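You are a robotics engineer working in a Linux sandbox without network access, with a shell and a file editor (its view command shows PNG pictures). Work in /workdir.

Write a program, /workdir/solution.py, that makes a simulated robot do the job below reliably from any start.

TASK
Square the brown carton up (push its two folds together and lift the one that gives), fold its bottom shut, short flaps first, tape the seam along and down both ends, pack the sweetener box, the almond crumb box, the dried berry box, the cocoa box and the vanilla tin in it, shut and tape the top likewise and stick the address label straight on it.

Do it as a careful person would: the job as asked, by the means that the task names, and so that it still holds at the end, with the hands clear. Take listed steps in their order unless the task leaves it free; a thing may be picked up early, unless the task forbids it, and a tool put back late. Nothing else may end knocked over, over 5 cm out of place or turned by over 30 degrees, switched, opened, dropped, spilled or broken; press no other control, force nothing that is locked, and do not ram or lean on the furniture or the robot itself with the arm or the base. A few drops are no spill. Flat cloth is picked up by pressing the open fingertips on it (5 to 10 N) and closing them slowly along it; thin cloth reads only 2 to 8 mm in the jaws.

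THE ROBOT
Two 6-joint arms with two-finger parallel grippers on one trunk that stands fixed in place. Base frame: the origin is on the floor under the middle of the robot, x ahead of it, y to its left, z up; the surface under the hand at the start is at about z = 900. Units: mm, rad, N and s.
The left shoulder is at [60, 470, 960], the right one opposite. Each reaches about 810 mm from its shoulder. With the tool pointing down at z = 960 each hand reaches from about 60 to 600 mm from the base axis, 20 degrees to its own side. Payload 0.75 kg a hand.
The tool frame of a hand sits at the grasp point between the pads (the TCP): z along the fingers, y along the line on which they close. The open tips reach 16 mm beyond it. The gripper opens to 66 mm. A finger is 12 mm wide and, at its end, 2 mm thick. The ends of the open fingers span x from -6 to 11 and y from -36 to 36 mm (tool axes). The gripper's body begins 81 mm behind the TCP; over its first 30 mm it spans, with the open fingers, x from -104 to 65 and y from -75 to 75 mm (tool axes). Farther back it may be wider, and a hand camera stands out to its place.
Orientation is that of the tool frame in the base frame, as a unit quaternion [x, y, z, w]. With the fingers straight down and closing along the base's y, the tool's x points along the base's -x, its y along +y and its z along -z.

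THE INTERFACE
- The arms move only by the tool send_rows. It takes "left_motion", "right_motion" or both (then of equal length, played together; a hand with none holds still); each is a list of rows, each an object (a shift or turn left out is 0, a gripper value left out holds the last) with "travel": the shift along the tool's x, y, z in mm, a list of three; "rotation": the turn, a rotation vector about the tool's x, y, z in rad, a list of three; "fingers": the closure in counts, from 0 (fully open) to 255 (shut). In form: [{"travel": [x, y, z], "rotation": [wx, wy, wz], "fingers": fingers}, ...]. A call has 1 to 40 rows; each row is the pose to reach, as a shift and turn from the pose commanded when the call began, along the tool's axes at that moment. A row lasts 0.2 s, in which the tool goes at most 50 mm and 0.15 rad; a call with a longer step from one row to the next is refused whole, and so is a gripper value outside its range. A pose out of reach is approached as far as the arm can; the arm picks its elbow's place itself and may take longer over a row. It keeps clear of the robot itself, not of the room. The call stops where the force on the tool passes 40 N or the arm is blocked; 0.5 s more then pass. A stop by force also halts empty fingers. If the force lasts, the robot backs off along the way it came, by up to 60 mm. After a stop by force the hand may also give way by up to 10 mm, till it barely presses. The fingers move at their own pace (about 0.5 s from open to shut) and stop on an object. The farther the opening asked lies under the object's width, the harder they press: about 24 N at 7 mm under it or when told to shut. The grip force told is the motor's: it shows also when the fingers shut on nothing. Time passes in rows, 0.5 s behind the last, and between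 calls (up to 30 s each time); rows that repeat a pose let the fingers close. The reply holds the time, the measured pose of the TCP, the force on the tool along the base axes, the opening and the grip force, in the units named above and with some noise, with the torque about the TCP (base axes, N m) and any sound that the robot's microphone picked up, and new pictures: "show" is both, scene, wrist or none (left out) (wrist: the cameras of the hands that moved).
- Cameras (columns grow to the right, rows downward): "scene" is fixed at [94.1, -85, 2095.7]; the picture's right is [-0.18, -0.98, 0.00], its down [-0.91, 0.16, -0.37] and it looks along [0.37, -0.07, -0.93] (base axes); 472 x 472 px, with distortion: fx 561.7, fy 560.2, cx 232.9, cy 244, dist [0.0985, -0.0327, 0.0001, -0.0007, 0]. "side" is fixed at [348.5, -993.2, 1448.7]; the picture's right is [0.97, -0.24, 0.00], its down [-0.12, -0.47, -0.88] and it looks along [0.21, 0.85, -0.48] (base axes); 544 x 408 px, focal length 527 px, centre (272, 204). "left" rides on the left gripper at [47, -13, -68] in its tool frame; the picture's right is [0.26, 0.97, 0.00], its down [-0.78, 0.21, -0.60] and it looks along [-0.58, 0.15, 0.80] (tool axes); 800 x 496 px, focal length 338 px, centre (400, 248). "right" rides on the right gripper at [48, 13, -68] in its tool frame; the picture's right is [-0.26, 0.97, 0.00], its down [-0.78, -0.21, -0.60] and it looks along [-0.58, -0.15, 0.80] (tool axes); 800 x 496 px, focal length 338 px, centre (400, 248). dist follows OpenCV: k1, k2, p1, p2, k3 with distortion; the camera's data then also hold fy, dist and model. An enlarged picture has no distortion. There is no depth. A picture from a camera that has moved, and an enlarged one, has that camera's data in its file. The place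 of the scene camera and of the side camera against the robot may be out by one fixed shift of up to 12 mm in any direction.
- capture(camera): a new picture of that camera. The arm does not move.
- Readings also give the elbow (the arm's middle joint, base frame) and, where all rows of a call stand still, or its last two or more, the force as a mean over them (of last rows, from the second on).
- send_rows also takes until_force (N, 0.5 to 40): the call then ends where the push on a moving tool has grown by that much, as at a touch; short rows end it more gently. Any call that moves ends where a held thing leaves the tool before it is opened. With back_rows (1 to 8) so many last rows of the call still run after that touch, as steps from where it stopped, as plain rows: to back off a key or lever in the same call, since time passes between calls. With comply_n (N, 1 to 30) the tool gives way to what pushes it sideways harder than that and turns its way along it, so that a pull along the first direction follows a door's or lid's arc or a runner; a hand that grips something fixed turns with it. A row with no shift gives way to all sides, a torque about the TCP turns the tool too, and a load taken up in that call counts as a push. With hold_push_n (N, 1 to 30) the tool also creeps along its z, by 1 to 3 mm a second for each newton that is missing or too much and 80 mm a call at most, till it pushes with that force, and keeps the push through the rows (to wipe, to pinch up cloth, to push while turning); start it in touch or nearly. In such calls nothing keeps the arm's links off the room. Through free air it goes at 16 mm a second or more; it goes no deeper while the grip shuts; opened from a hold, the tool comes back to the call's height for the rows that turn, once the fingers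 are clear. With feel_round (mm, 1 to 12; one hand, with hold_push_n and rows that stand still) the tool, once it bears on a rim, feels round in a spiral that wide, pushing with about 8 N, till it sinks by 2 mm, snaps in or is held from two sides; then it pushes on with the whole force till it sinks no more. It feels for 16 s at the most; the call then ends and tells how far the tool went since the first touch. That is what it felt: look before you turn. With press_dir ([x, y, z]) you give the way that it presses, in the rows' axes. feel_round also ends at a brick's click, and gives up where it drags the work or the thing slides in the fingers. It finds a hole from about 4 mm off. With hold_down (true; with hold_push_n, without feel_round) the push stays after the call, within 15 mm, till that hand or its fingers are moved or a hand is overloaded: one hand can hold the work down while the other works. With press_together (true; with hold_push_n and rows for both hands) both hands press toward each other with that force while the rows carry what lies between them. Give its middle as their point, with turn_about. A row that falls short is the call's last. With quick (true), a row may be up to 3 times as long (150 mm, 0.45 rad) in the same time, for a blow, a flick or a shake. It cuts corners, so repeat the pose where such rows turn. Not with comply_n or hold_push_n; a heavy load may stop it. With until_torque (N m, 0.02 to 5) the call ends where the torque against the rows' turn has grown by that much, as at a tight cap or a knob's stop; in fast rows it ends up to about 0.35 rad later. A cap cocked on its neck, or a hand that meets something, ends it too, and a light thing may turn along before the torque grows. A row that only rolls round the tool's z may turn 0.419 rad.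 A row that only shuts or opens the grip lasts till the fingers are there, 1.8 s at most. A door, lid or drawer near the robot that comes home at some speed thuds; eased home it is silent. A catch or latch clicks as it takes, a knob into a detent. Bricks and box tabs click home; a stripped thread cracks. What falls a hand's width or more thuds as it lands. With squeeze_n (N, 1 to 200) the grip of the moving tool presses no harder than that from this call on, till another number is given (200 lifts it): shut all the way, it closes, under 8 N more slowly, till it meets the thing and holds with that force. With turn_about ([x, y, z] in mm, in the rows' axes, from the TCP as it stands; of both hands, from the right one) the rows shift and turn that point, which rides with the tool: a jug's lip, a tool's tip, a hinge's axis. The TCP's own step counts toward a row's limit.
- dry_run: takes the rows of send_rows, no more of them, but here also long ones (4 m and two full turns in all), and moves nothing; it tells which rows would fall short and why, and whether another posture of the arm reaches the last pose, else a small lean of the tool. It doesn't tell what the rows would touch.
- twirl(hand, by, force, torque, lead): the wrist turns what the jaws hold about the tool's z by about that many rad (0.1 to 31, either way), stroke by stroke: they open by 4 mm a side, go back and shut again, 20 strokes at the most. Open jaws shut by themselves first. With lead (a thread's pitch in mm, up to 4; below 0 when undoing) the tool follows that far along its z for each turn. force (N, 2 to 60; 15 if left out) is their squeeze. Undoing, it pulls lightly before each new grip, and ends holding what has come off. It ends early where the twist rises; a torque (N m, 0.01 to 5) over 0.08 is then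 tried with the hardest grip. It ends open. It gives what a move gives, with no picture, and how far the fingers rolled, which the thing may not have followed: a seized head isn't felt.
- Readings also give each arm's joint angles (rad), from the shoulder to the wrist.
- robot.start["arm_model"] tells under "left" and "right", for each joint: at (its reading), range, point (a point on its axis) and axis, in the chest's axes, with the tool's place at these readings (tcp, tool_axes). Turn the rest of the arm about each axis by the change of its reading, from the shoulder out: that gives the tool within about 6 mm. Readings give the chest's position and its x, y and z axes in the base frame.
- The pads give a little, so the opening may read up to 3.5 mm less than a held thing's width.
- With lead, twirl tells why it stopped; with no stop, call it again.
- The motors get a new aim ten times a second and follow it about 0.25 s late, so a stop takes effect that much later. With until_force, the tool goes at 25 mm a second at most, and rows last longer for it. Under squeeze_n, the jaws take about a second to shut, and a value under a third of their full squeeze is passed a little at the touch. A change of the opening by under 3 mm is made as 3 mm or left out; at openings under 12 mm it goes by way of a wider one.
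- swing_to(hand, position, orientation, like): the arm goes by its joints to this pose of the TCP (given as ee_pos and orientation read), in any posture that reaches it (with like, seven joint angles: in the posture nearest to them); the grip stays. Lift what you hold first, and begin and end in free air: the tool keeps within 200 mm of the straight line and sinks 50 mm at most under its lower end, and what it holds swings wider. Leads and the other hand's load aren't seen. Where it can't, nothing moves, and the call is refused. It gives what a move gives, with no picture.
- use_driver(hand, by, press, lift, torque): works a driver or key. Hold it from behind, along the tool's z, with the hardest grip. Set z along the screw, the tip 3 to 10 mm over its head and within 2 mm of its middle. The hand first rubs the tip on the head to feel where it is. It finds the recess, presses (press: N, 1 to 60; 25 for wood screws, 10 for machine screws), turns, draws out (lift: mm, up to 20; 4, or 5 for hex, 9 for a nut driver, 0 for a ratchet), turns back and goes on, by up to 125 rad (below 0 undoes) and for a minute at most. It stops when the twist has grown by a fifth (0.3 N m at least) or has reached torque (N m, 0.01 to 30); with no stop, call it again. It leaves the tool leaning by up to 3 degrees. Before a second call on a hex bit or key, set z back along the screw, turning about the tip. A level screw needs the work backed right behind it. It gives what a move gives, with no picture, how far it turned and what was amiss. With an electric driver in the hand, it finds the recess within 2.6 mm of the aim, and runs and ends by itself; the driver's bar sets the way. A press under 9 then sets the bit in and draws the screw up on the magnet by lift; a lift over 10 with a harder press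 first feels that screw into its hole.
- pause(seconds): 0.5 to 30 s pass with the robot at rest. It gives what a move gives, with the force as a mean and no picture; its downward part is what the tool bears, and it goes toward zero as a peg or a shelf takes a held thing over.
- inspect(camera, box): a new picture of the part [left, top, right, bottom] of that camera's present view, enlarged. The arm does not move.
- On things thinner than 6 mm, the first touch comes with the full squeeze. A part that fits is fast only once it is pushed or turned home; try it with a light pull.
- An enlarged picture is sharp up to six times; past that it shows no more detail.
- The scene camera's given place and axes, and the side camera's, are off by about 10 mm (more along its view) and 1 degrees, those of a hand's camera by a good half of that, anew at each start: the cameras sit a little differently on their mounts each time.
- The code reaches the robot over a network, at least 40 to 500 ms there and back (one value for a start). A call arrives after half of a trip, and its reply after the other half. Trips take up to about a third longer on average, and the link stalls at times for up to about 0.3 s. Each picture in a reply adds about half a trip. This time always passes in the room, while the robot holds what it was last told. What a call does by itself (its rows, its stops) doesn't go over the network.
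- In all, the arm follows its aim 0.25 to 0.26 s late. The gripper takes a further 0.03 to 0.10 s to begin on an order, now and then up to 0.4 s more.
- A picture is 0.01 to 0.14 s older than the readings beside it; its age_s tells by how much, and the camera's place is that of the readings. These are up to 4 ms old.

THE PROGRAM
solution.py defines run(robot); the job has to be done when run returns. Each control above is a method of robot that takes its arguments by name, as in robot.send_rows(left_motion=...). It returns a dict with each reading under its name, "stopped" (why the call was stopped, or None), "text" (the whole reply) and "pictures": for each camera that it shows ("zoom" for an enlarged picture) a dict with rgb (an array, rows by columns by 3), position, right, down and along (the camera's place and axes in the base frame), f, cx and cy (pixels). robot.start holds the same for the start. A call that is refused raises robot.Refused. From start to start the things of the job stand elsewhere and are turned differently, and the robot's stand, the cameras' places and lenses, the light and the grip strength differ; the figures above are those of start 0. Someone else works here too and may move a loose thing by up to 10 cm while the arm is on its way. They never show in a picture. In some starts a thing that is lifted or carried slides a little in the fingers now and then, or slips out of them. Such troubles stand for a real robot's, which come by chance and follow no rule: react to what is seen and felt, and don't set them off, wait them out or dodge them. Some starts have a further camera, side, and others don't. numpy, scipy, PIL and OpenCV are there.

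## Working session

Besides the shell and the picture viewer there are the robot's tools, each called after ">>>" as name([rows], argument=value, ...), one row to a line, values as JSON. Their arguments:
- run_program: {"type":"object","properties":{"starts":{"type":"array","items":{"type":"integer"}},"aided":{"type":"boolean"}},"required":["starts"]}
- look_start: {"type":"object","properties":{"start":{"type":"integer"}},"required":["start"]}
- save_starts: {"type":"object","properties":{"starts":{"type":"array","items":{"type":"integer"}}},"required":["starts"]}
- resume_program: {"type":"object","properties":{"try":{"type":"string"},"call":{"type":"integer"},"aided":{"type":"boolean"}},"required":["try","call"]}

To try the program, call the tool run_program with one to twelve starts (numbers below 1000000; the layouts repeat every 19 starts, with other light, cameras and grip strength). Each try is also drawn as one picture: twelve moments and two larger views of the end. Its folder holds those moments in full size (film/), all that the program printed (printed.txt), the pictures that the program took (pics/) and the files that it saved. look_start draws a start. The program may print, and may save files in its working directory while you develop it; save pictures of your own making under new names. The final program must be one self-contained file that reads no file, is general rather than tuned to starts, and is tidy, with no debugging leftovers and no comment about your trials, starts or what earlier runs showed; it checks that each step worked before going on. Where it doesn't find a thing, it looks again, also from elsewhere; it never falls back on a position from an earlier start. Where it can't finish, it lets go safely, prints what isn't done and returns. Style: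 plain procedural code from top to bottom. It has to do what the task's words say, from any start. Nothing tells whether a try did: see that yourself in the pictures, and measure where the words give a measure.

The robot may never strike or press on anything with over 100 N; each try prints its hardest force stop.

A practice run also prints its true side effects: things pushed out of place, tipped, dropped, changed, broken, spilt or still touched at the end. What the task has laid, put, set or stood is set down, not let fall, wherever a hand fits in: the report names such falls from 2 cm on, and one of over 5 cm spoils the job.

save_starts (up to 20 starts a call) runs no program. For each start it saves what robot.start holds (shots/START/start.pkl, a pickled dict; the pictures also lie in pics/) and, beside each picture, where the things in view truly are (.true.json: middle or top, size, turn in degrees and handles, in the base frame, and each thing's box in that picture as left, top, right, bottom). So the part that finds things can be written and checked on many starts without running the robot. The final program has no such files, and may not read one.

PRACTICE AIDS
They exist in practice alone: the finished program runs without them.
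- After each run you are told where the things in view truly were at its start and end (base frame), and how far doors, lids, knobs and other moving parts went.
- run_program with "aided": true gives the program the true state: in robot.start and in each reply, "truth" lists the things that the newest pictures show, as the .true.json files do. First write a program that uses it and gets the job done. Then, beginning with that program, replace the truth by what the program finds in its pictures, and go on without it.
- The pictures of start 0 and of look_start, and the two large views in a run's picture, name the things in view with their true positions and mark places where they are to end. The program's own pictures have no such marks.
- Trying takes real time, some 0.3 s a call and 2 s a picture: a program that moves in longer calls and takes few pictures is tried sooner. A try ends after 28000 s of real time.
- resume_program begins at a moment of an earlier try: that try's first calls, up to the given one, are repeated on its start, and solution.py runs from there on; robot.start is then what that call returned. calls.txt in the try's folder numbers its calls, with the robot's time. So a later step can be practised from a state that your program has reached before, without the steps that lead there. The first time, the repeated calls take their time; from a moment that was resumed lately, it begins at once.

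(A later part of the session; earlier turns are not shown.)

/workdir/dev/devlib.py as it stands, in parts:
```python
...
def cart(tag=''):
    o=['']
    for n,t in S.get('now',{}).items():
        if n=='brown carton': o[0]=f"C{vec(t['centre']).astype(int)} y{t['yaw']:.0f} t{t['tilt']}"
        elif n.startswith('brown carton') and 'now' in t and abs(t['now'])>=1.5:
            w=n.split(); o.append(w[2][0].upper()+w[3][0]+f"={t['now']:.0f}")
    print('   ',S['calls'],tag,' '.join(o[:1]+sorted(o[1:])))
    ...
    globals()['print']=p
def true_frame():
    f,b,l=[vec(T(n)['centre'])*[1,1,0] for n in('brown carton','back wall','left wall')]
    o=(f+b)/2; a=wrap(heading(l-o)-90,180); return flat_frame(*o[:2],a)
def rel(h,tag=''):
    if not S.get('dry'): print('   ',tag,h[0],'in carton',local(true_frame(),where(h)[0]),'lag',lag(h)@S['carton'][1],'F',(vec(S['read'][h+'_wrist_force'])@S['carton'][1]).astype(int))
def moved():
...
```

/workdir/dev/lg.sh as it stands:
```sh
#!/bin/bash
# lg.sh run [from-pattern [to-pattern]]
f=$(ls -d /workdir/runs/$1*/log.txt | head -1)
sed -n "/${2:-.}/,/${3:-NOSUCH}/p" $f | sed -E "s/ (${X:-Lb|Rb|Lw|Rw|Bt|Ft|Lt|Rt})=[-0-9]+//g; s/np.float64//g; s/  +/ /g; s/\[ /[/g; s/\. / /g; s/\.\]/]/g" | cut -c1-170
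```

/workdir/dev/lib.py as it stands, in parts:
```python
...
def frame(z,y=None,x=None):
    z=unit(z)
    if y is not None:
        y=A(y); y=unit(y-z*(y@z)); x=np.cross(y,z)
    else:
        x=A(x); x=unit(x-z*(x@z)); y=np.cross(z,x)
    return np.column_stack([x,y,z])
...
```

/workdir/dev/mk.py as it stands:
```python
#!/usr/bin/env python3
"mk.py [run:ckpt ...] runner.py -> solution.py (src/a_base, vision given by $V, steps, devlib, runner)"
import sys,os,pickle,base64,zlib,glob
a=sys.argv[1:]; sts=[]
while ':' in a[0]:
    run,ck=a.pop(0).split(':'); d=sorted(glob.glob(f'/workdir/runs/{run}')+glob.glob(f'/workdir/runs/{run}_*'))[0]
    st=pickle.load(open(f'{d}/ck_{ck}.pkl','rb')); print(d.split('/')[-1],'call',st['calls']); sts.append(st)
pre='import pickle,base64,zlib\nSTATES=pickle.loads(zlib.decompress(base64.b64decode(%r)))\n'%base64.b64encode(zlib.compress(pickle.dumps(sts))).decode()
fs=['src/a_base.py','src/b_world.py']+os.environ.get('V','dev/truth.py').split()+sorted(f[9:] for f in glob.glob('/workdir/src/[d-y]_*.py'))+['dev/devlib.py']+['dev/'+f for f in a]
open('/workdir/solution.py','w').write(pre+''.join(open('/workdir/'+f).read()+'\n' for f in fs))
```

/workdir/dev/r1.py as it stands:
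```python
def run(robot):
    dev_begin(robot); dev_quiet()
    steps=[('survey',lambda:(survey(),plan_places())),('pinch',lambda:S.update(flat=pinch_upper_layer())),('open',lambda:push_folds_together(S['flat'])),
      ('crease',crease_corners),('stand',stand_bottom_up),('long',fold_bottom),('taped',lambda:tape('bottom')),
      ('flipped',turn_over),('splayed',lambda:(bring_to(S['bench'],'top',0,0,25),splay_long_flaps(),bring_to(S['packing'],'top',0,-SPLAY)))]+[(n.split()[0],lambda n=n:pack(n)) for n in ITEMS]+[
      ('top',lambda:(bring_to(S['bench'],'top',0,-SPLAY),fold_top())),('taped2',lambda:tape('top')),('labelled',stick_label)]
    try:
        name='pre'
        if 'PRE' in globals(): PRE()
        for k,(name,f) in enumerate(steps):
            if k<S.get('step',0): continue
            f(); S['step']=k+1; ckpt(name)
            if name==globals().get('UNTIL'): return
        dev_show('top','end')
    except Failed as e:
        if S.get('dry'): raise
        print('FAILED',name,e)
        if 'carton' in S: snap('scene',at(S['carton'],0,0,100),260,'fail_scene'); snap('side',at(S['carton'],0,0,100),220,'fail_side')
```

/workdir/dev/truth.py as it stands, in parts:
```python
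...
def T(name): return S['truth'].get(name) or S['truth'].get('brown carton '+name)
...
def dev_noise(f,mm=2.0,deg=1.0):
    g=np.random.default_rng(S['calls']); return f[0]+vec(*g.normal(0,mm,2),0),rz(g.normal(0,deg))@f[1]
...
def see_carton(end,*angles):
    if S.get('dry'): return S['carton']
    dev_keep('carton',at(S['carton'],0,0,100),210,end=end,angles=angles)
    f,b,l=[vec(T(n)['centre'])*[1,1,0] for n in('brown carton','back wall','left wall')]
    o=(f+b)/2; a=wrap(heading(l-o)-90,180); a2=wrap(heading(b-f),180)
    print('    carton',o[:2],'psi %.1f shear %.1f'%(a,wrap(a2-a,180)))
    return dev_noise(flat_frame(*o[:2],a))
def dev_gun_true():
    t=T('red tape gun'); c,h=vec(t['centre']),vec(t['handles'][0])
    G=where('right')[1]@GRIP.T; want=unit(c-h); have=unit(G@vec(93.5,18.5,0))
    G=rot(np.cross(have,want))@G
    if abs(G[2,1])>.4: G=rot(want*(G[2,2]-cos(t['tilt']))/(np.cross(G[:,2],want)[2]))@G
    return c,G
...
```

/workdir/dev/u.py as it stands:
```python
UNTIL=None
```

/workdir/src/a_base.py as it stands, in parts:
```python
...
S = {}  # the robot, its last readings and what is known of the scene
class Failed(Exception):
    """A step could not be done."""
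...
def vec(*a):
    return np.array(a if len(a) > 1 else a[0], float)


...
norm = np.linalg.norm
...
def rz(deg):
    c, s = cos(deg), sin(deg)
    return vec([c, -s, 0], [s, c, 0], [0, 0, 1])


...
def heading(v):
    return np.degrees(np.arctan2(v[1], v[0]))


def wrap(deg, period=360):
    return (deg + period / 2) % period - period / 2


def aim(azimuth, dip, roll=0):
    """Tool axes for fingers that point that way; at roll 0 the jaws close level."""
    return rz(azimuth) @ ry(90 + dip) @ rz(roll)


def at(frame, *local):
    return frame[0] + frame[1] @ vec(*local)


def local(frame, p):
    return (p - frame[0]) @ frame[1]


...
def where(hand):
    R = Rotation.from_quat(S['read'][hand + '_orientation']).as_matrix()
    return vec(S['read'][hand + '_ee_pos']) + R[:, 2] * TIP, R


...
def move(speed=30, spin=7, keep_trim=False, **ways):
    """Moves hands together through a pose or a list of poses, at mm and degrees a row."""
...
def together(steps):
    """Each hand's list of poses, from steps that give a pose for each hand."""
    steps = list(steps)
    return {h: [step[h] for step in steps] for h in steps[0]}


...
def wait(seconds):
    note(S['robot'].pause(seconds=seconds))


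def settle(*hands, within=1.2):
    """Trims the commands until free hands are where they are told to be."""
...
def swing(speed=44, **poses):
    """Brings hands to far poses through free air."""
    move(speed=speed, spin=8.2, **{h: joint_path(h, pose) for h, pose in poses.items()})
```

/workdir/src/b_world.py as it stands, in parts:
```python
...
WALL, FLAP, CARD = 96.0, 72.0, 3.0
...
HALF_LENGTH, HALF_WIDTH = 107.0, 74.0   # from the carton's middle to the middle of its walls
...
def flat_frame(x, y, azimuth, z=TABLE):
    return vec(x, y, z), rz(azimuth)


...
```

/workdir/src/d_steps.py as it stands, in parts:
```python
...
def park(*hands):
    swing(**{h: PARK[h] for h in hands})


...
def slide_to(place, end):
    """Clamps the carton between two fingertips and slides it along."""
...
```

```bash
cd /workdir && cat > dev/f1.py <<'EOF'
def clampf(frame,height,gap,force,l,r,ol=0):
    a=frame[1][:,1]; reach=HALF_LENGTH+CARD/2+gap
    return {'left':(at(frame,0,reach,height),frame[1]@aim(*l),ol,-force*a),'right':(at(frame,0,-reach,height),frame[1]@aim(*r),0,force*a)}
def zz(tag):
    if S.get('dry'): return
    f=true_frame(); print('  ',tag,'Cz',T('brown carton')['centre'][2],'tilt',T('brown carton')['tilt'],'walls',[T(w)['centre'][2] if 'brown carton '+w in S['now'] else None for w in('left wall','right wall','back wall')],
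      'l',local(f,where('left')[0]).round(),'r',local(f,where('right')[0]).round(),'F',(vec(S['read']['left_wrist_force'])@f[1]).round(),(vec(S['read']['right_wrist_force'])@f[1]).round())
def trial(l,r,force,ol=0,h=125):
    print('TRIAL',l,r,force,ol)
    c=S['carton']=true_frame() if not S.get('dry') else S['carton']
    move(speed=25,**clampf(c,h+15,30,0,l,r,ol)); move(speed=15,**clampf(c,h,15,0,l,r,ol)); settle('left','right',within=3)
    move(speed=6,keep_trim=True,**together([clampf(c,h,0,0,l,r,ol),clampf(c,h,0,force,l,r,ol)])); zz('clamp')
    move(speed=8,keep_trim=True,**clampf(c,h+32,0,force,l,r,ol)); zz('up')
    wait(2); zz('2s')
    move(speed=8,keep_trim=True,**clampf(c,h,0,force,l,r,ol)); zz('down')
    move(speed=10,**together([clampf(c,h,0,0,l,r,ol),clampf(c,h+5,30,0,l,r,ol)]))
def PRE():
    S['carton']=see_carton('bottom',90,90)
    slide_to(flat_frame(450,-205,12),'bottom')
    c=S['carton']=see_carton('bottom',90,90)
    swing(**clampf(c,220,45,0,(-90,30,0),(90,30,0)))
    trial((-90,30,0),(90,30,0),6)
    trial((-90,30,0),(90,30,0),3)
    trial((-90,15,0),(90,15,0),6)
    trial((-90,4,0),(90,4,0),6,h=135)
    trial((-90,4,0),(90,4,0),14,h=135)
    trial((-90,4,0),(90,4,0),6,56,h=135)
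    trial((-90,12,60),(90,12,60),6,h=130)
    move(speed=20,**clampf(S['carton'],220,45,0,(-90,30,0),(90,30,0)))
    park('left','right')
    raise Failed('experiment over')
EOF
sed -n 1,83p dev/dry.py
```

```text
"dry.py [starts]: runs ../solution.py against a kinematic stand-in; reports reach and clearance"
import sys,os,io,json,glob,pickle,contextlib,traceback,numpy as np
from scipy.spatial.transform import Rotation as Rot
src=open('/workdir/solution.py').read(); code=compile(src,'solution.py','exec'); L=src.split('\n')
os.makedirs('/tmp/dry',exist_ok=True); os.chdir('/tmp/dry')
ALL=os.environ.get('ALL'); OLD=('pinch_upper_layer','push_folds_together','touch_down')
V='-v' in sys.argv; starts=[int(a) for a in sys.argv[1:] if a!='-v'] or [0,1,2,3,4,5,6,7,8,9,10,11,12,14,15]
def segd(a,b,c,d):
    P=a+(b-a)*np.linspace(0,1,12)[:,None]; Q=c+(d-c)*np.linspace(0,1,12)[:,None]
    return np.linalg.norm(P[:,None]-Q[None],axis=2).min()
for s in starts:
    G={}; exec(code,G); S=G['S']
    st=pickle.load(open(f'/workdir/shots/{s}/start.pkl','rb')); tr={}
    for f in glob.glob(f'/workdir/shots/{s}/pics/*.true.json'):
        t=json.load(open(f))
        for x in (t if isinstance(t,list) else t['things']): tr[x['name']]=x
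    c=tr['sweetener box']['centre']
    tr.setdefault('red tape gun',{'name':'red tape gun','centre':[c[0]-92,c[1]-646,929],'yaw':0})
    st['truth']=list(tr.values()); clock=[0]
    class R:
        start=st
        class Refused(Exception): pass
        def rd(s):
            r={'text':'','stopped':None,'truth':[],'t':clock[0]}
            for h in('left','right'):
                p,Rm,w=S[h]['goal'][:3]; r[h+'_ee_pos']=p-Rm[:,2]*16; r[h+'_orientation']=Rot.from_matrix(Rm).as_quat(); r[h+'_joint angles']=np.insert(S[h]['q'],2,0); r[h+'_grip_width']=w
            return r
        def send_rows(s,**k): clock[0]+=.9+.2*len(next(iter(k.values()))); return s.rd()
        def pause(s,seconds): clock[0]+=seconds; return s.rd()
    worst={}
    def stepname():
        names=[f.name for f in traceback.extract_stack() if f.filename=='solution.py' and f.name not in('play','move','swing','jaws','settle','park','run','<lambda>','dry_roll')]
        return names[-1] if names else 'run'
    def pts(h,p,Rm,w):
        P=G['hand_points'](h,w); P[:,:3]=p+P[:,:3]@Rm.T; q=G['inverse'](h,p,Rm)
        if q is not None:
            _,_,e,wr=G['forward'](h,q); P=np.vstack([P,[[*(wr+(e-wr)*t),38] for t in np.linspace(.1,1,8)]])
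        return P
    def dev_path(paths):
        if 'gun' not in S: return
        nm=stepname(); n=len(next(iter(paths.values())))
        def put(k,d):
            if d<worst.get((nm,k),999): worst[nm,k]=d
        for i in sorted({*range(0,n,2),n-1}):
            P={}
            for h in('left','right'):
                p,Rm,w=G['in_full'](paths[h][i],S[h]['goal'])[:3] if h in paths else S[h]['goal'][:3]; R2=G['within_reach'](h,p,Rm); P[h]=pts(h,p,R2,w)
                if h in paths: put(h[0]+'lean',-np.degrees(np.linalg.norm(G['rotvec'](Rm.T@R2)))*10+30)
            put('arms',(np.linalg.norm(P['left'][:,None,:3]-P['right'][None,:,:3],axis=2)-P['left'][:,None,3]-P['right'][None,:,3]).min())
            fr=[f for f,_ in traceback.walk_stack(None) if f.f_code.co_name in('pick','relay','put_in')]; but=fr[0].f_locals['name'] if fr else None
            obs=dict(zip(['table','back','board','feeder','label','gun']+[n[:5] for n in G['ITEMS'] if n in S and n!=but],G['surroundings'](but)))
            if nm in('take_gun','put_gun_back','lay_tape','roll','withdraw_gun','find_roller'): del obs['gun']
            if nm in('lay_tape','roll','withdraw_gun','find_roller') and 'right' in paths:
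                p,Rm=paths['right'][i][:2]; Gm=Rm@G['GRIP'].T; o=p-Gm@G['HANDLE']
                gp=np.array([[*(o+Gm@G['vec'](37+54*np.cos(a),9+54*np.sin(a),z)),0] for a in np.arange(0,6.3,.4) for z in(-29,29)]+[[*(o+Gm@G['vec'](x,-18.6,0)),18] for x in(-140,-100,-60)]+[[*(o+Gm@G['vec'](141.5,-50.4,z)),12] for z in(-20,20)])
                for k,ob in obs.items(): put('G'+k,G['distance'](gp,ob))
                if nm=='find_roller': put('Gcarton',min(G['distance'](gp,b) for b in G['carton_blocks']('bottom' if S.get('step',0)<8 else 'top',90,52)))
                put('Gleft%d'%(round(G['local'](S['carton'],o+Gm@G['ROLLER'])[1]/20)*20),(np.linalg.norm(P['left'][:,None,:3]-gp[None,:,:3],axis=2)-P['left'][:,None,3]-gp[None,:,3]).min())
            if 'label' in nm: del obs['label']
            for h in paths:
                for k,o in obs.items(): put(h[0]+k,G['distance'](P[h][np.r_[12:72,84:len(P[h])]],o))
    G['dev_path']=dev_path
    G['holds']=lambda *a: True
    for f in('rep','cart','tell','snap','ckpt'): G[f]=lambda *a,**k: None
    G['require']=lambda *a: None
    def low(hand,most,step=7):
        G['move'](**{hand:G['shifted'](hand,-G['UP']*most*.4)}); return G['goal'](hand)[0][2]
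    G['lower_until_stopped']=low; roll0=G['roll']
    def dry_roll(a,h,l,*r,**k):
        roll0(a,h,l,*r,**k); S['heard']+=['rip']+['snap']*(l==-30); lid=171 if S.get('step',0)<8 else 101
        return np.array([10.,0]) if (l==44 and h>lid+9) or (l==-14 and a>108) else np.zeros(2)
    G['roll']=dry_roll
    see0=G['see_bare_seam']
    G['see_bare_seam']=lambda e:(S.update({'on ends':{1:3,-1:3}}),see0(e))[1]
    if 'dry_patch' in G: G['dry_patch'](G)
    S['dry']=True; out=io.StringIO(); msg='ok'
    try:
        with contextlib.redirect_stdout(out): G['run'](R())
    except Exception as e:
        tb=[f for f in traceback.extract_tb(e.__traceback__) if f.filename=='solution.py' and f.name not in('play','move','commands','<dictcomp>','run')]
        msg='FAIL '+repr(e)[:150]+''.join('\n     '+f.name+': '+L[f.lineno-1].strip()[:110] for f in tb[-2:])+''.join('\n   '+l for l in out.getvalue().split('\n') if 'REACH' in l)
    if V: print(out.getvalue())
    print(s,f"{S['calls']} calls {clock[0]:.0f}s",msg,' '.join(f'{a[:14]}/{b}={d:.0f}' if 'lean' not in b else f'{a[:14]}/{b}={(30-d)/10:.0f}' for (a,b),d in worst.items() if (ALL or a not in OLD) and d<(4 if 'table' in b else 22 if 'Gleft' in b else 10) and 'lean' not in b or (ALL or a not in OLD) and 'lean' in b and d<-40))
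```

```bash
cd /workdir && python3 dev/mk.py 080_start19:taped f1.py r1.py u.py && python3 dev/dry.py 0
```

```text
080_start19 call 249
0 298 calls 108s FAIL Failed('the left hand cannot reach [ 421.  -70. 1045.]')
     PRE: trial((-90,12,60),(90,12,60),6,h=130)
     trial: move(speed=25,**clampf(c,h+15,30,0,l,r,ol)); move(speed=15,**clampf(c,h,15,0,l,r,ol)); settle('left','right',w
     REACH left [ 421.2  -69.5 1045. ] [ 20.3 -95.7 -20.8] 478 from [ 0.8  0.4  1.5  1.8  0.6 -2.9] to [ 0.8  0.4  1.5  1.8  0.6 -3. ] 
```

```bash
cd /workdir && sed -i 's/trial((-90,12,60),(90,12,60),6,h=130)/trial((-90,12,-60),(90,12,-60),6,h=130)/' dev/f1.py && python3 dev/mk.py 080_start19:taped f1.py r1.py u.py && python3 dev/dry.py 0
```

```text
080_start19 call 249
0 298 calls 108s FAIL Failed('the right hand cannot reach [ 479. -340. 1045.]')
     PRE: trial((-90,12,-60),(90,12,-60),6,h=130)
     trial: move(speed=25,**clampf(c,h+15,30,0,l,r,ol)); move(speed=15,**clampf(c,h,15,0,l,r,ol)); settle('left','right',w
     REACH right [ 478.8 -340.5 1045. ] [-20.3  95.7 -20.8] 487 from [-0.2  0.5  1.5  1.2  1.8 -3. ] to [-0.2  0.5  1.5  1.2  1.8 -3.1] 
```

```bash
cd /workdir && sed -i 's/trial((-90,12,-60),(90,12,-60),6,h=130)/trial((-90,12,-60),(90,12,60),6,h=130)/' dev/f1.py && python3 dev/mk.py 080_start19:taped f1.py r1.py u.py && python3 dev/dry.py 0
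```

```text
080_start19 call 249
0 307 calls 131s FAIL Failed('experiment over')
     PRE: raise Failed('experiment over') 
```

>>> resume_program(try="080_start19", call=249, aided=true)

```text
start 19: the program ran to its end; ended at 671 s after 75 calls; force stops 0; side effects: none; picture: runs/081_start19/film.png
truly, at the start (base frame, mm): brown carton middle [514.0, -238.0, 902.0], turned -83.0 degrees; sweetener box middle [610.0, 70.0, 932.0], turned -90.0 degrees; brown carton inside top [473.0, -243.0, 976.0], turned -83.0 degrees; almond crumb box middle [610.0, -10.0, 932.0], turned -90.0 degrees; dried berry box middle [435.0, 125.0, 931.0], turned -90.0 degrees; cocoa box middle [435.0, 215.0, 931.0], turned -90.0 degrees; vanilla tin middle [450.0, 30.0, 934.0], turned -90.0 degrees; address label middle [571.0, 200.0, 989.0], turned -90.0 degrees; brown carton left bottom flap middle [430.0, -216.0, 908.0], turned to 0.0 degrees (shut 90.0, open 0.0); brown carton front bottom flap middle [430.0, -248.0, 902.0], turned to 0.0 degrees (shut 90.0, open 0.0); brown carton left wall middle [511.0, -206.0, 908.0], turned to 2.0 degrees (shut 90.0, open 0.0); brown carton back bottom flap middle [447.0, -392.0, 911.0], turned to 0.0 degrees (shut 90.0, open 0.0); brown carton left top flap middle [591.0, -197.0, 908.0], turned to 0.0 degrees (shut 90.0, open 0.0); brown carton right bottom flap middle [455.0, -424.0, 904.0], turned to -0.0 degrees (shut 90.0, open 0.0); brown carton front top flap middle [599.0, -228.0, 902.0], turned to 0.0 degrees (shut 90.0, open 0.0); pastry board middle [520.0, 115.0, 907.0], turned -90.0 degrees
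truly, at the end (base frame, mm): brown carton middle [434.0, -205.0, 1021.0], turned -74.0 degrees; sweetener box middle [611.0, 72.0, 932.0], turned -90.0 degrees; brown carton inside top [505.0, -184.0, 1064.0], turned -74.0 degrees; almond crumb box middle [612.0, -8.0, 932.0], turned -90.0 degrees; dried berry box middle [436.0, 126.0, 931.0], turned -90.0 degrees; cocoa box middle [435.0, 216.0, 931.0], turned -90.0 degrees; vanilla tin middle [451.0, 31.0, 934.0], turned -90.0 degrees; address label middle [571.0, 202.0, 989.0], turned -90.0 degrees; red tape gun middle [517.0, -567.0, 929.0], turned -2.0 degrees
truly, parts that move: brown carton left bottom flap turns from 90 (shut) to 0 (open) degrees: 0 at the start, -2.2 to 153.4 on the way, 91.6 at the end; brown carton front bottom flap turns from 90 (shut) to 0 (open) degrees: 0 at the start, -1.6 to 90.4 on the way, 90.2 at the end; brown carton left wall turns from 90 (shut) to 0 (open) degrees: 2 at the start, 2 to 135 on the way, 87.4 at the end; brown carton back bottom flap turns from 90 (shut) to 0 (open) degrees: 0 at the start, -31.7 to 90.5 on the way, 90.3 at the end; brown carton left top flap turns from 90 (shut) to 0 (open) degrees: 0 at the start, -0.2 to 0 on the way, -0.2 at the end; brown carton right bottom flap turns from 90 (shut) to 0 (open) degrees: -0 at the start, -0 to 156.8 on the way, 93.7 at the end; brown carton front top flap turns from 90 (shut) to 0 (open) degrees: 0 at the start, -0.3 to 3.8 on the way, 1 at the end; brown carton back wall turns from 90 (shut) to 0 (open) degrees: 178 at the start, 45 to 178 on the way, 92.6 at the end
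FAILED pre experiment over
```

```bash
cd /workdir && dev/lg.sh 081
```

```text
 carton [439.5 -182.5] psi 40.5 shear -2.6
 slid l in carton [-41.9 68.2 127 ] lag [8.2 -1.1 4 ] F [1 18 0]
 r in carton [41.6 -136 126.5] lag [-0.1 -0.6 3.5] F [3 -11 -1]
 256 C[424 -203 1021] y-80 t90 Bb=90 Fb=90
 carton [461 -169.5] psi -12.3 shear 53.6
TRIAL (-90, 30, 0) (90, 30, 0) 6 0
 clamp Cz 1021.0 tilt 90 walls [1021.0, 1021.0, None] l [-21 84 122] r [-8 -102 129] F [14 -7 1] [-5 -2 0]
 up Cz 1021.0 tilt 90 walls [1021.0, 1021.0, None] l [-20 86 154] r [-11 -102 161] F [-2 2 -4] [0 -0 -6]
 2s Cz 1021.0 tilt 90 walls [1021.0, 1021.0, None] l [-21 85 157] r [-11 -102 162] F [6 -2 -1] [1 -0 -4]
 down Cz 1021.0 tilt 90 walls [1021.0, 1021.0, None] l [-23 84 131] r [-9 -101 129] F [-19 8 -4] [1 -1 4]
TRIAL (-90, 30, 0) (90, 30, 0) 3 0
 clamp Cz 1021.0 tilt 90 walls [1021.0, 1021.0, None] l [-9 94 125] r [-5 -105 127] F [-7 3 0] [-1 -2 -1]
 up Cz 1021.0 tilt 90 walls [1021.0, 1021.0, None] l [-10 96 148] r [-7 -105 157] F [20 -10 3] [0 -0 -5]
 2s Cz 1021.0 tilt 90 walls [1021.0, 1021.0, None] l [-10 96 148] r [-7 -104 158] F [18 -9 3] [1 -1 -4]
 down Cz 1021.0 tilt 90 walls [1021.0, 1021.0, None] l [-13 96 125] r [-6 -104 126] F [-17 7 -3] [1 -0 3]
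TRIAL (-90, 15, 0) (90, 15, 0) 6 0
 clamp Cz 1021.0 tilt 90 walls [1021.0, 1021.0, None] l [-18 87 121] r [-6 -98 128] F [-11 6 0] [-4 -2 -1]
 up Cz 1021.0 tilt 90 walls [1021.0, 1021.0, None] l [-19 86 148] r [-9 -99 158] F [-3 1 -4] [1 -0 -4]
 2s Cz 1021.0 tilt 90 walls [1021.0, 1021.0, None] l [-19 86 149] r [-9 -99 159] F [-3 2 -4] [0 -1 -5]
 down Cz 1021.0 tilt 90 walls [1021.0, 1021.0, None] l [-19 86 120] r [-8 -99 127] F [5 -2 3] [-0 -1 3]
TRIAL (-90, 4, 0) (90, 4, 0) 6 0
 clamp Cz 1021.0 tilt 90 walls [1021.0, 1021.0, None] l [-17 86 133] r [-4 -100 138] F [8 -3 2] [-4 -2 1]
 up Cz 1021.0 tilt 90 walls [1021.0, 1021.0, None] l [-18 86 157] r [-7 -100 170] F [-1 0 -4] [1 -1 -5]
 2s Cz 1021.0 tilt 90 walls [1021.0, 1021.0, None] l [-19 86 158] r [-7 -100 171] F [1 0 -5] [1 -0 -4]
 down Cz 1021.0 tilt 90 walls [1021.0, 1021.0, None] l [-20 87 135] r [-7 -99 138] F [2 -1 4] [2 0 2]
TRIAL (-90, 4, 0) (90, 4, 0) 14 0
 clamp Cz 1021.0 tilt 90 walls [1021.0, 1021.0, None] l [-36 69 132] r [-21 -80 139] F [-14 10 0] [-6 -2 0]
 up Cz 1021.0 tilt 90 walls [1021.0, 1021.0, None] l [-36 69 154] r [-24 -80 170] F [-0 0 -6] [1 1 -3]
 2s Cz 1021.0 tilt 90 walls [1021.0, 1021.0, None] l [-37 69 155] r [-24 -80 171] F [0 0 -5] [2 1 -5]
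 down Cz 1021.0 tilt 90 walls [1021.0, 1021.0, None] l [-37 69 133] r [-23 -80 140] F [2 -1 4] [2 -1 3]
TRIAL (-90, 4, 0) (90, 4, 0) 6 56
 clamp Cz 1021.0 tilt 90 walls [1021.0, 1021.0, None] l [-16 90 136] r [-8 -98 135] F [-1 2 1] [0 -1 1]
 up Cz 1021.0 tilt 90 walls [1021.0, 1021.0, None] l [-17 89 158] r [-9 -98 169] F [-1 2 -5] [1 -1 -5]
 2s Cz 1021.0 tilt 90 walls [1021.0, 1021.0, None] l [-17 89 160] r [-9 -98 169] F [1 -0 -4] [1 -0 -5]
 down Cz 1021.0 tilt 90 walls [1021.0, 1021.0, None] l [-20 90 136] r [-8 -97 137] F [2 -2 4] [0 -2 3]
TRIAL (-90, 12, -60) (90, 12, 60) 6 0
 clamp Cz 1021.0 tilt 90 walls [1021.0, 1021.0, None] l [-17 91 131] r [-10 -98 131] F [-8 5 0] [-6 -1 1]
 up Cz 1021.0 tilt 90 walls [1021.0, 1021.0, None] l [-18 88 157] r [-11 -97 165] F [0 1 -6] [1 0 -6]
 2s Cz 1021.0 tilt 90 walls [1021.0, 1021.0, None] l [-18 88 158] r [-11 -97 166] F [0 -0 -4] [1 -1 -5]
 down Cz 1021.0 tilt 90 walls [1021.0, 1021.0, None] l [-19 89 132] r [-10 -97 134] F [2 -1 4] [1 -1 3]
FAILED pre experiment over
```

```bash
cd /workdir && python3 - <<'EOF'
import re
p='dev/devlib.py'; s=open(p).read()
i=s.index('def true_frame'); j=s.index('def rel(')
s=s[:i]+'''def true_frame():
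    t=T('brown carton'); f=vec(t['centre'])*[1,1,0]; a=wrap(t['yaw']+90,180)
    ref=vec(S['now']['brown carton inside top']['centre']) if 'brown carton inside top' in S['now'] else S['carton'][0]
    o=min((f+s*73.5*rz(a)[:,0] for s in(1,-1)),key=lambda o:norm((o-ref)[:2])); return flat_frame(*o[:2],a)
'''+s[j:]
open(p,'w').write(s)
p='dev/truth.py'; s=open(p).read()
i=s.index("    f,b,l=[vec(T(n)"); j=s.index('def dev_gun_true')
s=s[:i]+'''    f=true_frame(); print('    carton',f[0][:2],'psi %.1f'%heading(f[1][:,0])); cart()
    return dev_noise(f)
'''+s[j:]
open(p,'w').write(s)
EOF
python3 - <<'EOF'
p='/workdir/dev/f1.py'; s=open(p).read()
s=s.replace("    slide_to(flat_frame(450,-205,12),'bottom')\n","""    c=S['carton']; L,Rr=(-90,30,0),(72,33,0)
    swing(**clampf(c,220,45,0,L,Rr)); move(speed=20,**clampf(c,123,15,0,L,Rr)); settle('left','right',within=3)
    move(speed=6,keep_trim=True,**together([clampf(c,123,0,0,L,Rr),clampf(c,123,0,5,L,Rr)])); zz('clamp')
    for psi in(33,26,19,12):
        c=(c[0]-2*Y,rz(psi)); move(speed=7,spin=1.5,**clampf(c,123,0,5,L,Rr)); zz('turn'); print(true_frame()[0],heading(true_frame()[1][:,0]) if not S.get('dry') else 0) if not S.get('dry') else 0
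    move(speed=12,**together([clampf(c,123,25,0,L,Rr),clampf(c,220,45,0,L,Rr)])); S['carton']=c
""")
open(p,'w').write(s)
EOF
python3 dev/mk.py 080_start19:taped f1.py r1.py u.py && python3 dev/dry.py 0
```

```text
080_start19 call 249
0 309 calls 124s FAIL Failed('experiment over')
     PRE: raise Failed('experiment over') 
```

>>> resume_program(try="080_start19", call=249, aided=true)

```text
start 19: the program ran to its end; ended at 663 s after 77 calls; force stops 0; side effects: none; picture: runs/082_start19/film.png
truly, at the start (base frame, mm): brown carton middle [514.0, -238.0, 902.0], turned -83.0 degrees; sweetener box middle [610.0, 70.0, 932.0], turned -90.0 degrees; brown carton inside top [473.0, -243.0, 976.0], turned -83.0 degrees; almond crumb box middle [610.0, -10.0, 932.0], turned -90.0 degrees; dried berry box middle [435.0, 125.0, 931.0], turned -90.0 degrees; cocoa box middle [435.0, 215.0, 931.0], turned -90.0 degrees; vanilla tin middle [450.0, 30.0, 934.0], turned -90.0 degrees; address label middle [571.0, 200.0, 989.0], turned -90.0 degrees; brown carton left bottom flap middle [430.0, -216.0, 908.0], turned to 0.0 degrees (shut 90.0, open 0.0); brown carton front bottom flap middle [430.0, -248.0, 902.0], turned to 0.0 degrees (shut 90.0, open 0.0); brown carton left wall middle [511.0, -206.0, 908.0], turned to 2.0 degrees (shut 90.0, open 0.0); brown carton back bottom flap middle [447.0, -392.0, 911.0], turned to 0.0 degrees (shut 90.0, open 0.0); brown carton left top flap middle [591.0, -197.0, 908.0], turned to 0.0 degrees (shut 90.0, open 0.0); brown carton right bottom flap middle [455.0, -424.0, 904.0], turned to -0.0 degrees (shut 90.0, open 0.0); brown carton front top flap middle [599.0, -228.0, 902.0], turned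 to 0.0 degrees (shut 90.0, open 0.0); pastry board middle [520.0, 115.0, 907.0], turned -90.0 degrees
truly, at the end (base frame, mm): brown carton middle [388.0, -131.0, 1029.0], turned -81.0 degrees; sweetener box middle [611.0, 72.0, 932.0], turned -90.0 degrees; brown carton inside top [462.0, -123.0, 1072.0], turned -81.0 degrees; almond crumb box middle [612.0, -8.0, 932.0], turned -90.0 degrees; dried berry box middle [436.0, 126.0, 931.0], turned -90.0 degrees; cocoa box middle [435.0, 216.0, 931.0], turned -90.0 degrees; vanilla tin middle [451.0, 31.0, 934.0], turned -90.0 degrees; address label middle [571.0, 202.0, 989.0], turned -90.0 degrees; red tape gun middle [517.0, -567.0, 929.0], turned -2.0 degrees
truly, parts that move: brown carton left bottom flap turns from 90 (shut) to 0 (open) degrees: 0 at the start, 0 to 91.9 on the way, 91.5 at the end; brown carton front bottom flap turns from 90 (shut) to 0 (open) degrees: 0 at the start, 0 to 90.2 on the way, 90.1 at the end; brown carton left wall turns from 90 (shut) to 0 (open) degrees: 2 at the start, 2 to 87.4 on the way, 87.3 at the end; brown carton back bottom flap turns from 90 (shut) to 0 (open) degrees: 0 at the start, 0 to 90.4 on the way, 89.9 at the end; brown carton left top flap turns from 90 (shut) to 0 (open) degrees: 0 at the start, -0.2 to 5.1 on the way, 1.3 at the end; brown carton right bottom flap turns from 90 (shut) to 0 (open) degrees: -0 at the start, -0 to 94 on the way, 93.7 at the end; brown carton front top flap turns from 90 (shut) to 0 (open) degrees: 0 at the start, 0 to 1.1 on the way, 1.1 at the end; brown carton right wall turns from 90 (shut) to 0 (open) degrees: 87.4 at the start, 87.3 to 87.4 on the way, 87.3 at the end
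FAILED pre experiment over
```

```bash
cd /workdir && dev/lg.sh 082
```

```text
 carton [436.5 -179.8] psi 41.0
 250 C[381 -228 1021] y-49 t90 Fb=90
 clamp Cz 1021.0 tilt 90 walls [1021.0, 1021.0, None] l [-3 105 122] r [-2 -117 119] F [3 20 -1] [9 -14 -0]
 turn Cz 1021.0 tilt 90 walls [1021.0, 1021.0, None] l [-9 105 120] r [-9 -116 121] F [-2 -6 -0] [10 -12 -0]
[442.3 -174.1 900 ] 32.0
 turn Cz 1021.0 tilt 90 walls [1021.0, 1021.0, None] l [-13 105 126] r [-14 -116 123] F [-3 16 -1] [10 -11 1]
[447.6 -173.9 900 ] 25.000000000000004
 turn Cz 1021.0 tilt 90 walls [1021.0, 1021.0, None] l [-25 105 126] r [-24 -116 124] F [-6 16 0] [8 -9 -1]
[458.9 -174.3 900 ] 18.0
 turn Cz 1021.0 tilt 90 walls [1021.0, 1021.0, None] l [-33 104 125] r [-35 -116 124] F [-6 17 0] [8 -8 -1]
[469.9 -174.7 900 ] 12.0
 carton [469.9 -172.7] psi 12.0
 261 C[398 -188 1021] y-78 t90 Bb=90 Fb=90
TRIAL (-90, 30, 0) (90, 30, 0) 6 0
 clamp Cz 1022.0 tilt 90 walls [1022.0, 1021.0, None] l [1 103 124] r [-1 -117 125] F [-5 17 -0] [3 -8 -2]
 up Cz 1021.0 tilt 90 walls [1021.0, 1021.0, None] l [2 103 148] r [1 -116 156] F [0 9 -6] [1 -9 -3]
 2s Cz 1021.0 tilt 90 walls [1021.0, 1021.0, None] l [2 103 150] r [1 -116 157] F [2 6 -5] [2 -9 -4]
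 down Cz 1021.0 tilt 90 walls [1021.0, 1021.0, None] l [2 103 123] r [-0 -116 128] F [2 4 4] [0 -7 3]
TRIAL (-90, 30, 0) (90, 30, 0) 3 0
 clamp Cz 1021.0 tilt 90 walls [1021.0, 1021.0, None] l [-1 103 122] r [-1 -117 125] F [-5 13 -2] [9 -6 0]
 up Cz 1021.0 tilt 90 walls [1021.0, 1021.0, None] l [0 104 148] r [-0 -115 156] F [-0 5 -4] [1 -4 -4]
 2s Cz 1021.0 tilt 90 walls [1021.0, 1021.0, None] l [0 104 150] r [-1 -115 157] F [-0 5 -4] [1 -4 -3]
 down Cz 1021.0 tilt 90 walls [1021.0, 1021.0, None] l [0 103 124] r [-2 -116 127] F [1 4 4] [1 -5 3]
TRIAL (-90, 15, 0) (90, 15, 0) 6 0
 clamp Cz 1022.0 tilt 90 walls [1022.0, 1022.0, None] l [-0 102 126] r [-0 -117 123] F [-5 15 1] [-0 -8 -4]
 up Cz 1048.0 tilt 90 walls [1044.0, 1054.0, None] l [1 102 148] r [0 -117 156] F [-1 8 -5] [1 -8 -5]
 2s Cz 1049.0 tilt 90 walls [1045.0, 1055.0, None] l [1 102 150] r [0 -118 157] F [0 7 -5] [1 -7 -5]
 down Cz 1023.0 tilt 89 walls [1023.0, 1025.0, None] l [-1 102 127] r [1 -117 127] F [2 5 4] [-1 -8 2]
TRIAL (-90, 4, 0) (90, 4, 0) 6 0
 clamp Cz 1023.0 tilt 90 walls [1021.0, 1024.0, None] l [-5 100 137] r [2 -117 137] F [-6 15 2] [-3 -7 -2]
 up Cz 1050.0 tilt 90 walls [1049.0, 1051.0, None] l [-4 101 164] r [2 -118 165] F [-1 8 -5] [-0 -8 -6]
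 2s Cz 1051.0 tilt 90 walls [1050.0, 1052.0, None] l [-4 101 165] r [2 -117 165] F [-1 7 -4] [0 -8 -5]
 down Cz 1025.0 tilt 87 walls [1032.0, 1025.0, None] l [-6 99 147] r [2 -118 138] F [1 5 6] [0 -8 3]
TRIAL (-90, 4, 0) (90, 4, 0) 14 0
 clamp Cz 1026.0 tilt 88 walls [1034.0, 1024.0, None] l [-4 98 136] r [0 -119 134] F [-6 21 -0] [5 -18 -2]
 up Cz 1055.0 tilt 88 walls [1062.0, 1053.0, None] l [-4 98 164] r [0 -118 164] F [-1 16 -5] [-1 -16 -6]
 2s Cz 1056.0 tilt 88 walls [1063.0, 1054.0, None] l [-3 99 165] r [0 -118 165] F [1 13 -5] [2 -17 -4]
 down Cz 1029.0 tilt 88 walls [1039.0, 1025.0, None] l [-4 98 140] r [-0 -118 135] F [3 12 4] [0 -17 2]
TRIAL (-90, 4, 0) (90, 4, 0) 6 56
 clamp Cz 1029.0 tilt 89 walls [1037.0, 1021.0, None] l [-4 101 133] r [2 -118 132] F [-6 17 2] [1 -7 -3]
 up Cz 1056.0 tilt 90 walls [1062.0, 1051.0, None] l [-3 101 158] r [2 -118 162] F [-0 7 -5] [1 -6 -5]
 2s Cz 1057.0 tilt 90 walls [1064.0, 1052.0, None] l [-2 100 159] r [0 -119 163] F [0 6 -6] [3 -6 -6]
 down Cz 1030.0 tilt 89 walls [1037.0, 1025.0, None] l [-3 100 133] r [1 -119 135] F [2 4 5] [1 -6 3]
TRIAL (-90, 12, -60) (90, 12, 60) 6 0
 clamp Cz 1029.0 tilt 89 walls [1038.0, 1021.0, None] l [-0 100 131] r [-1 -118 131] F [-6 15 -0] [3 -7 -2]
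 up Cz 1058.0 tilt 90 walls [1066.0, 1051.0, None] l [0 100 159] r [-1 -117 161] F [-0 10 -4] [0 -7 -7]
 2s Cz 1059.0 tilt 90 walls [1067.0, 1052.0, None] l [1 100 160] r [-1 -118 162] F [0 8 -6] [1 -7 -5]
 down Cz 1030.0 tilt 89 walls [1040.0, 1022.0, None] l [-0 100 133] r [-1 -118 132] F [2 6 4] [1 -6 2]
FAILED pre experiment over
```

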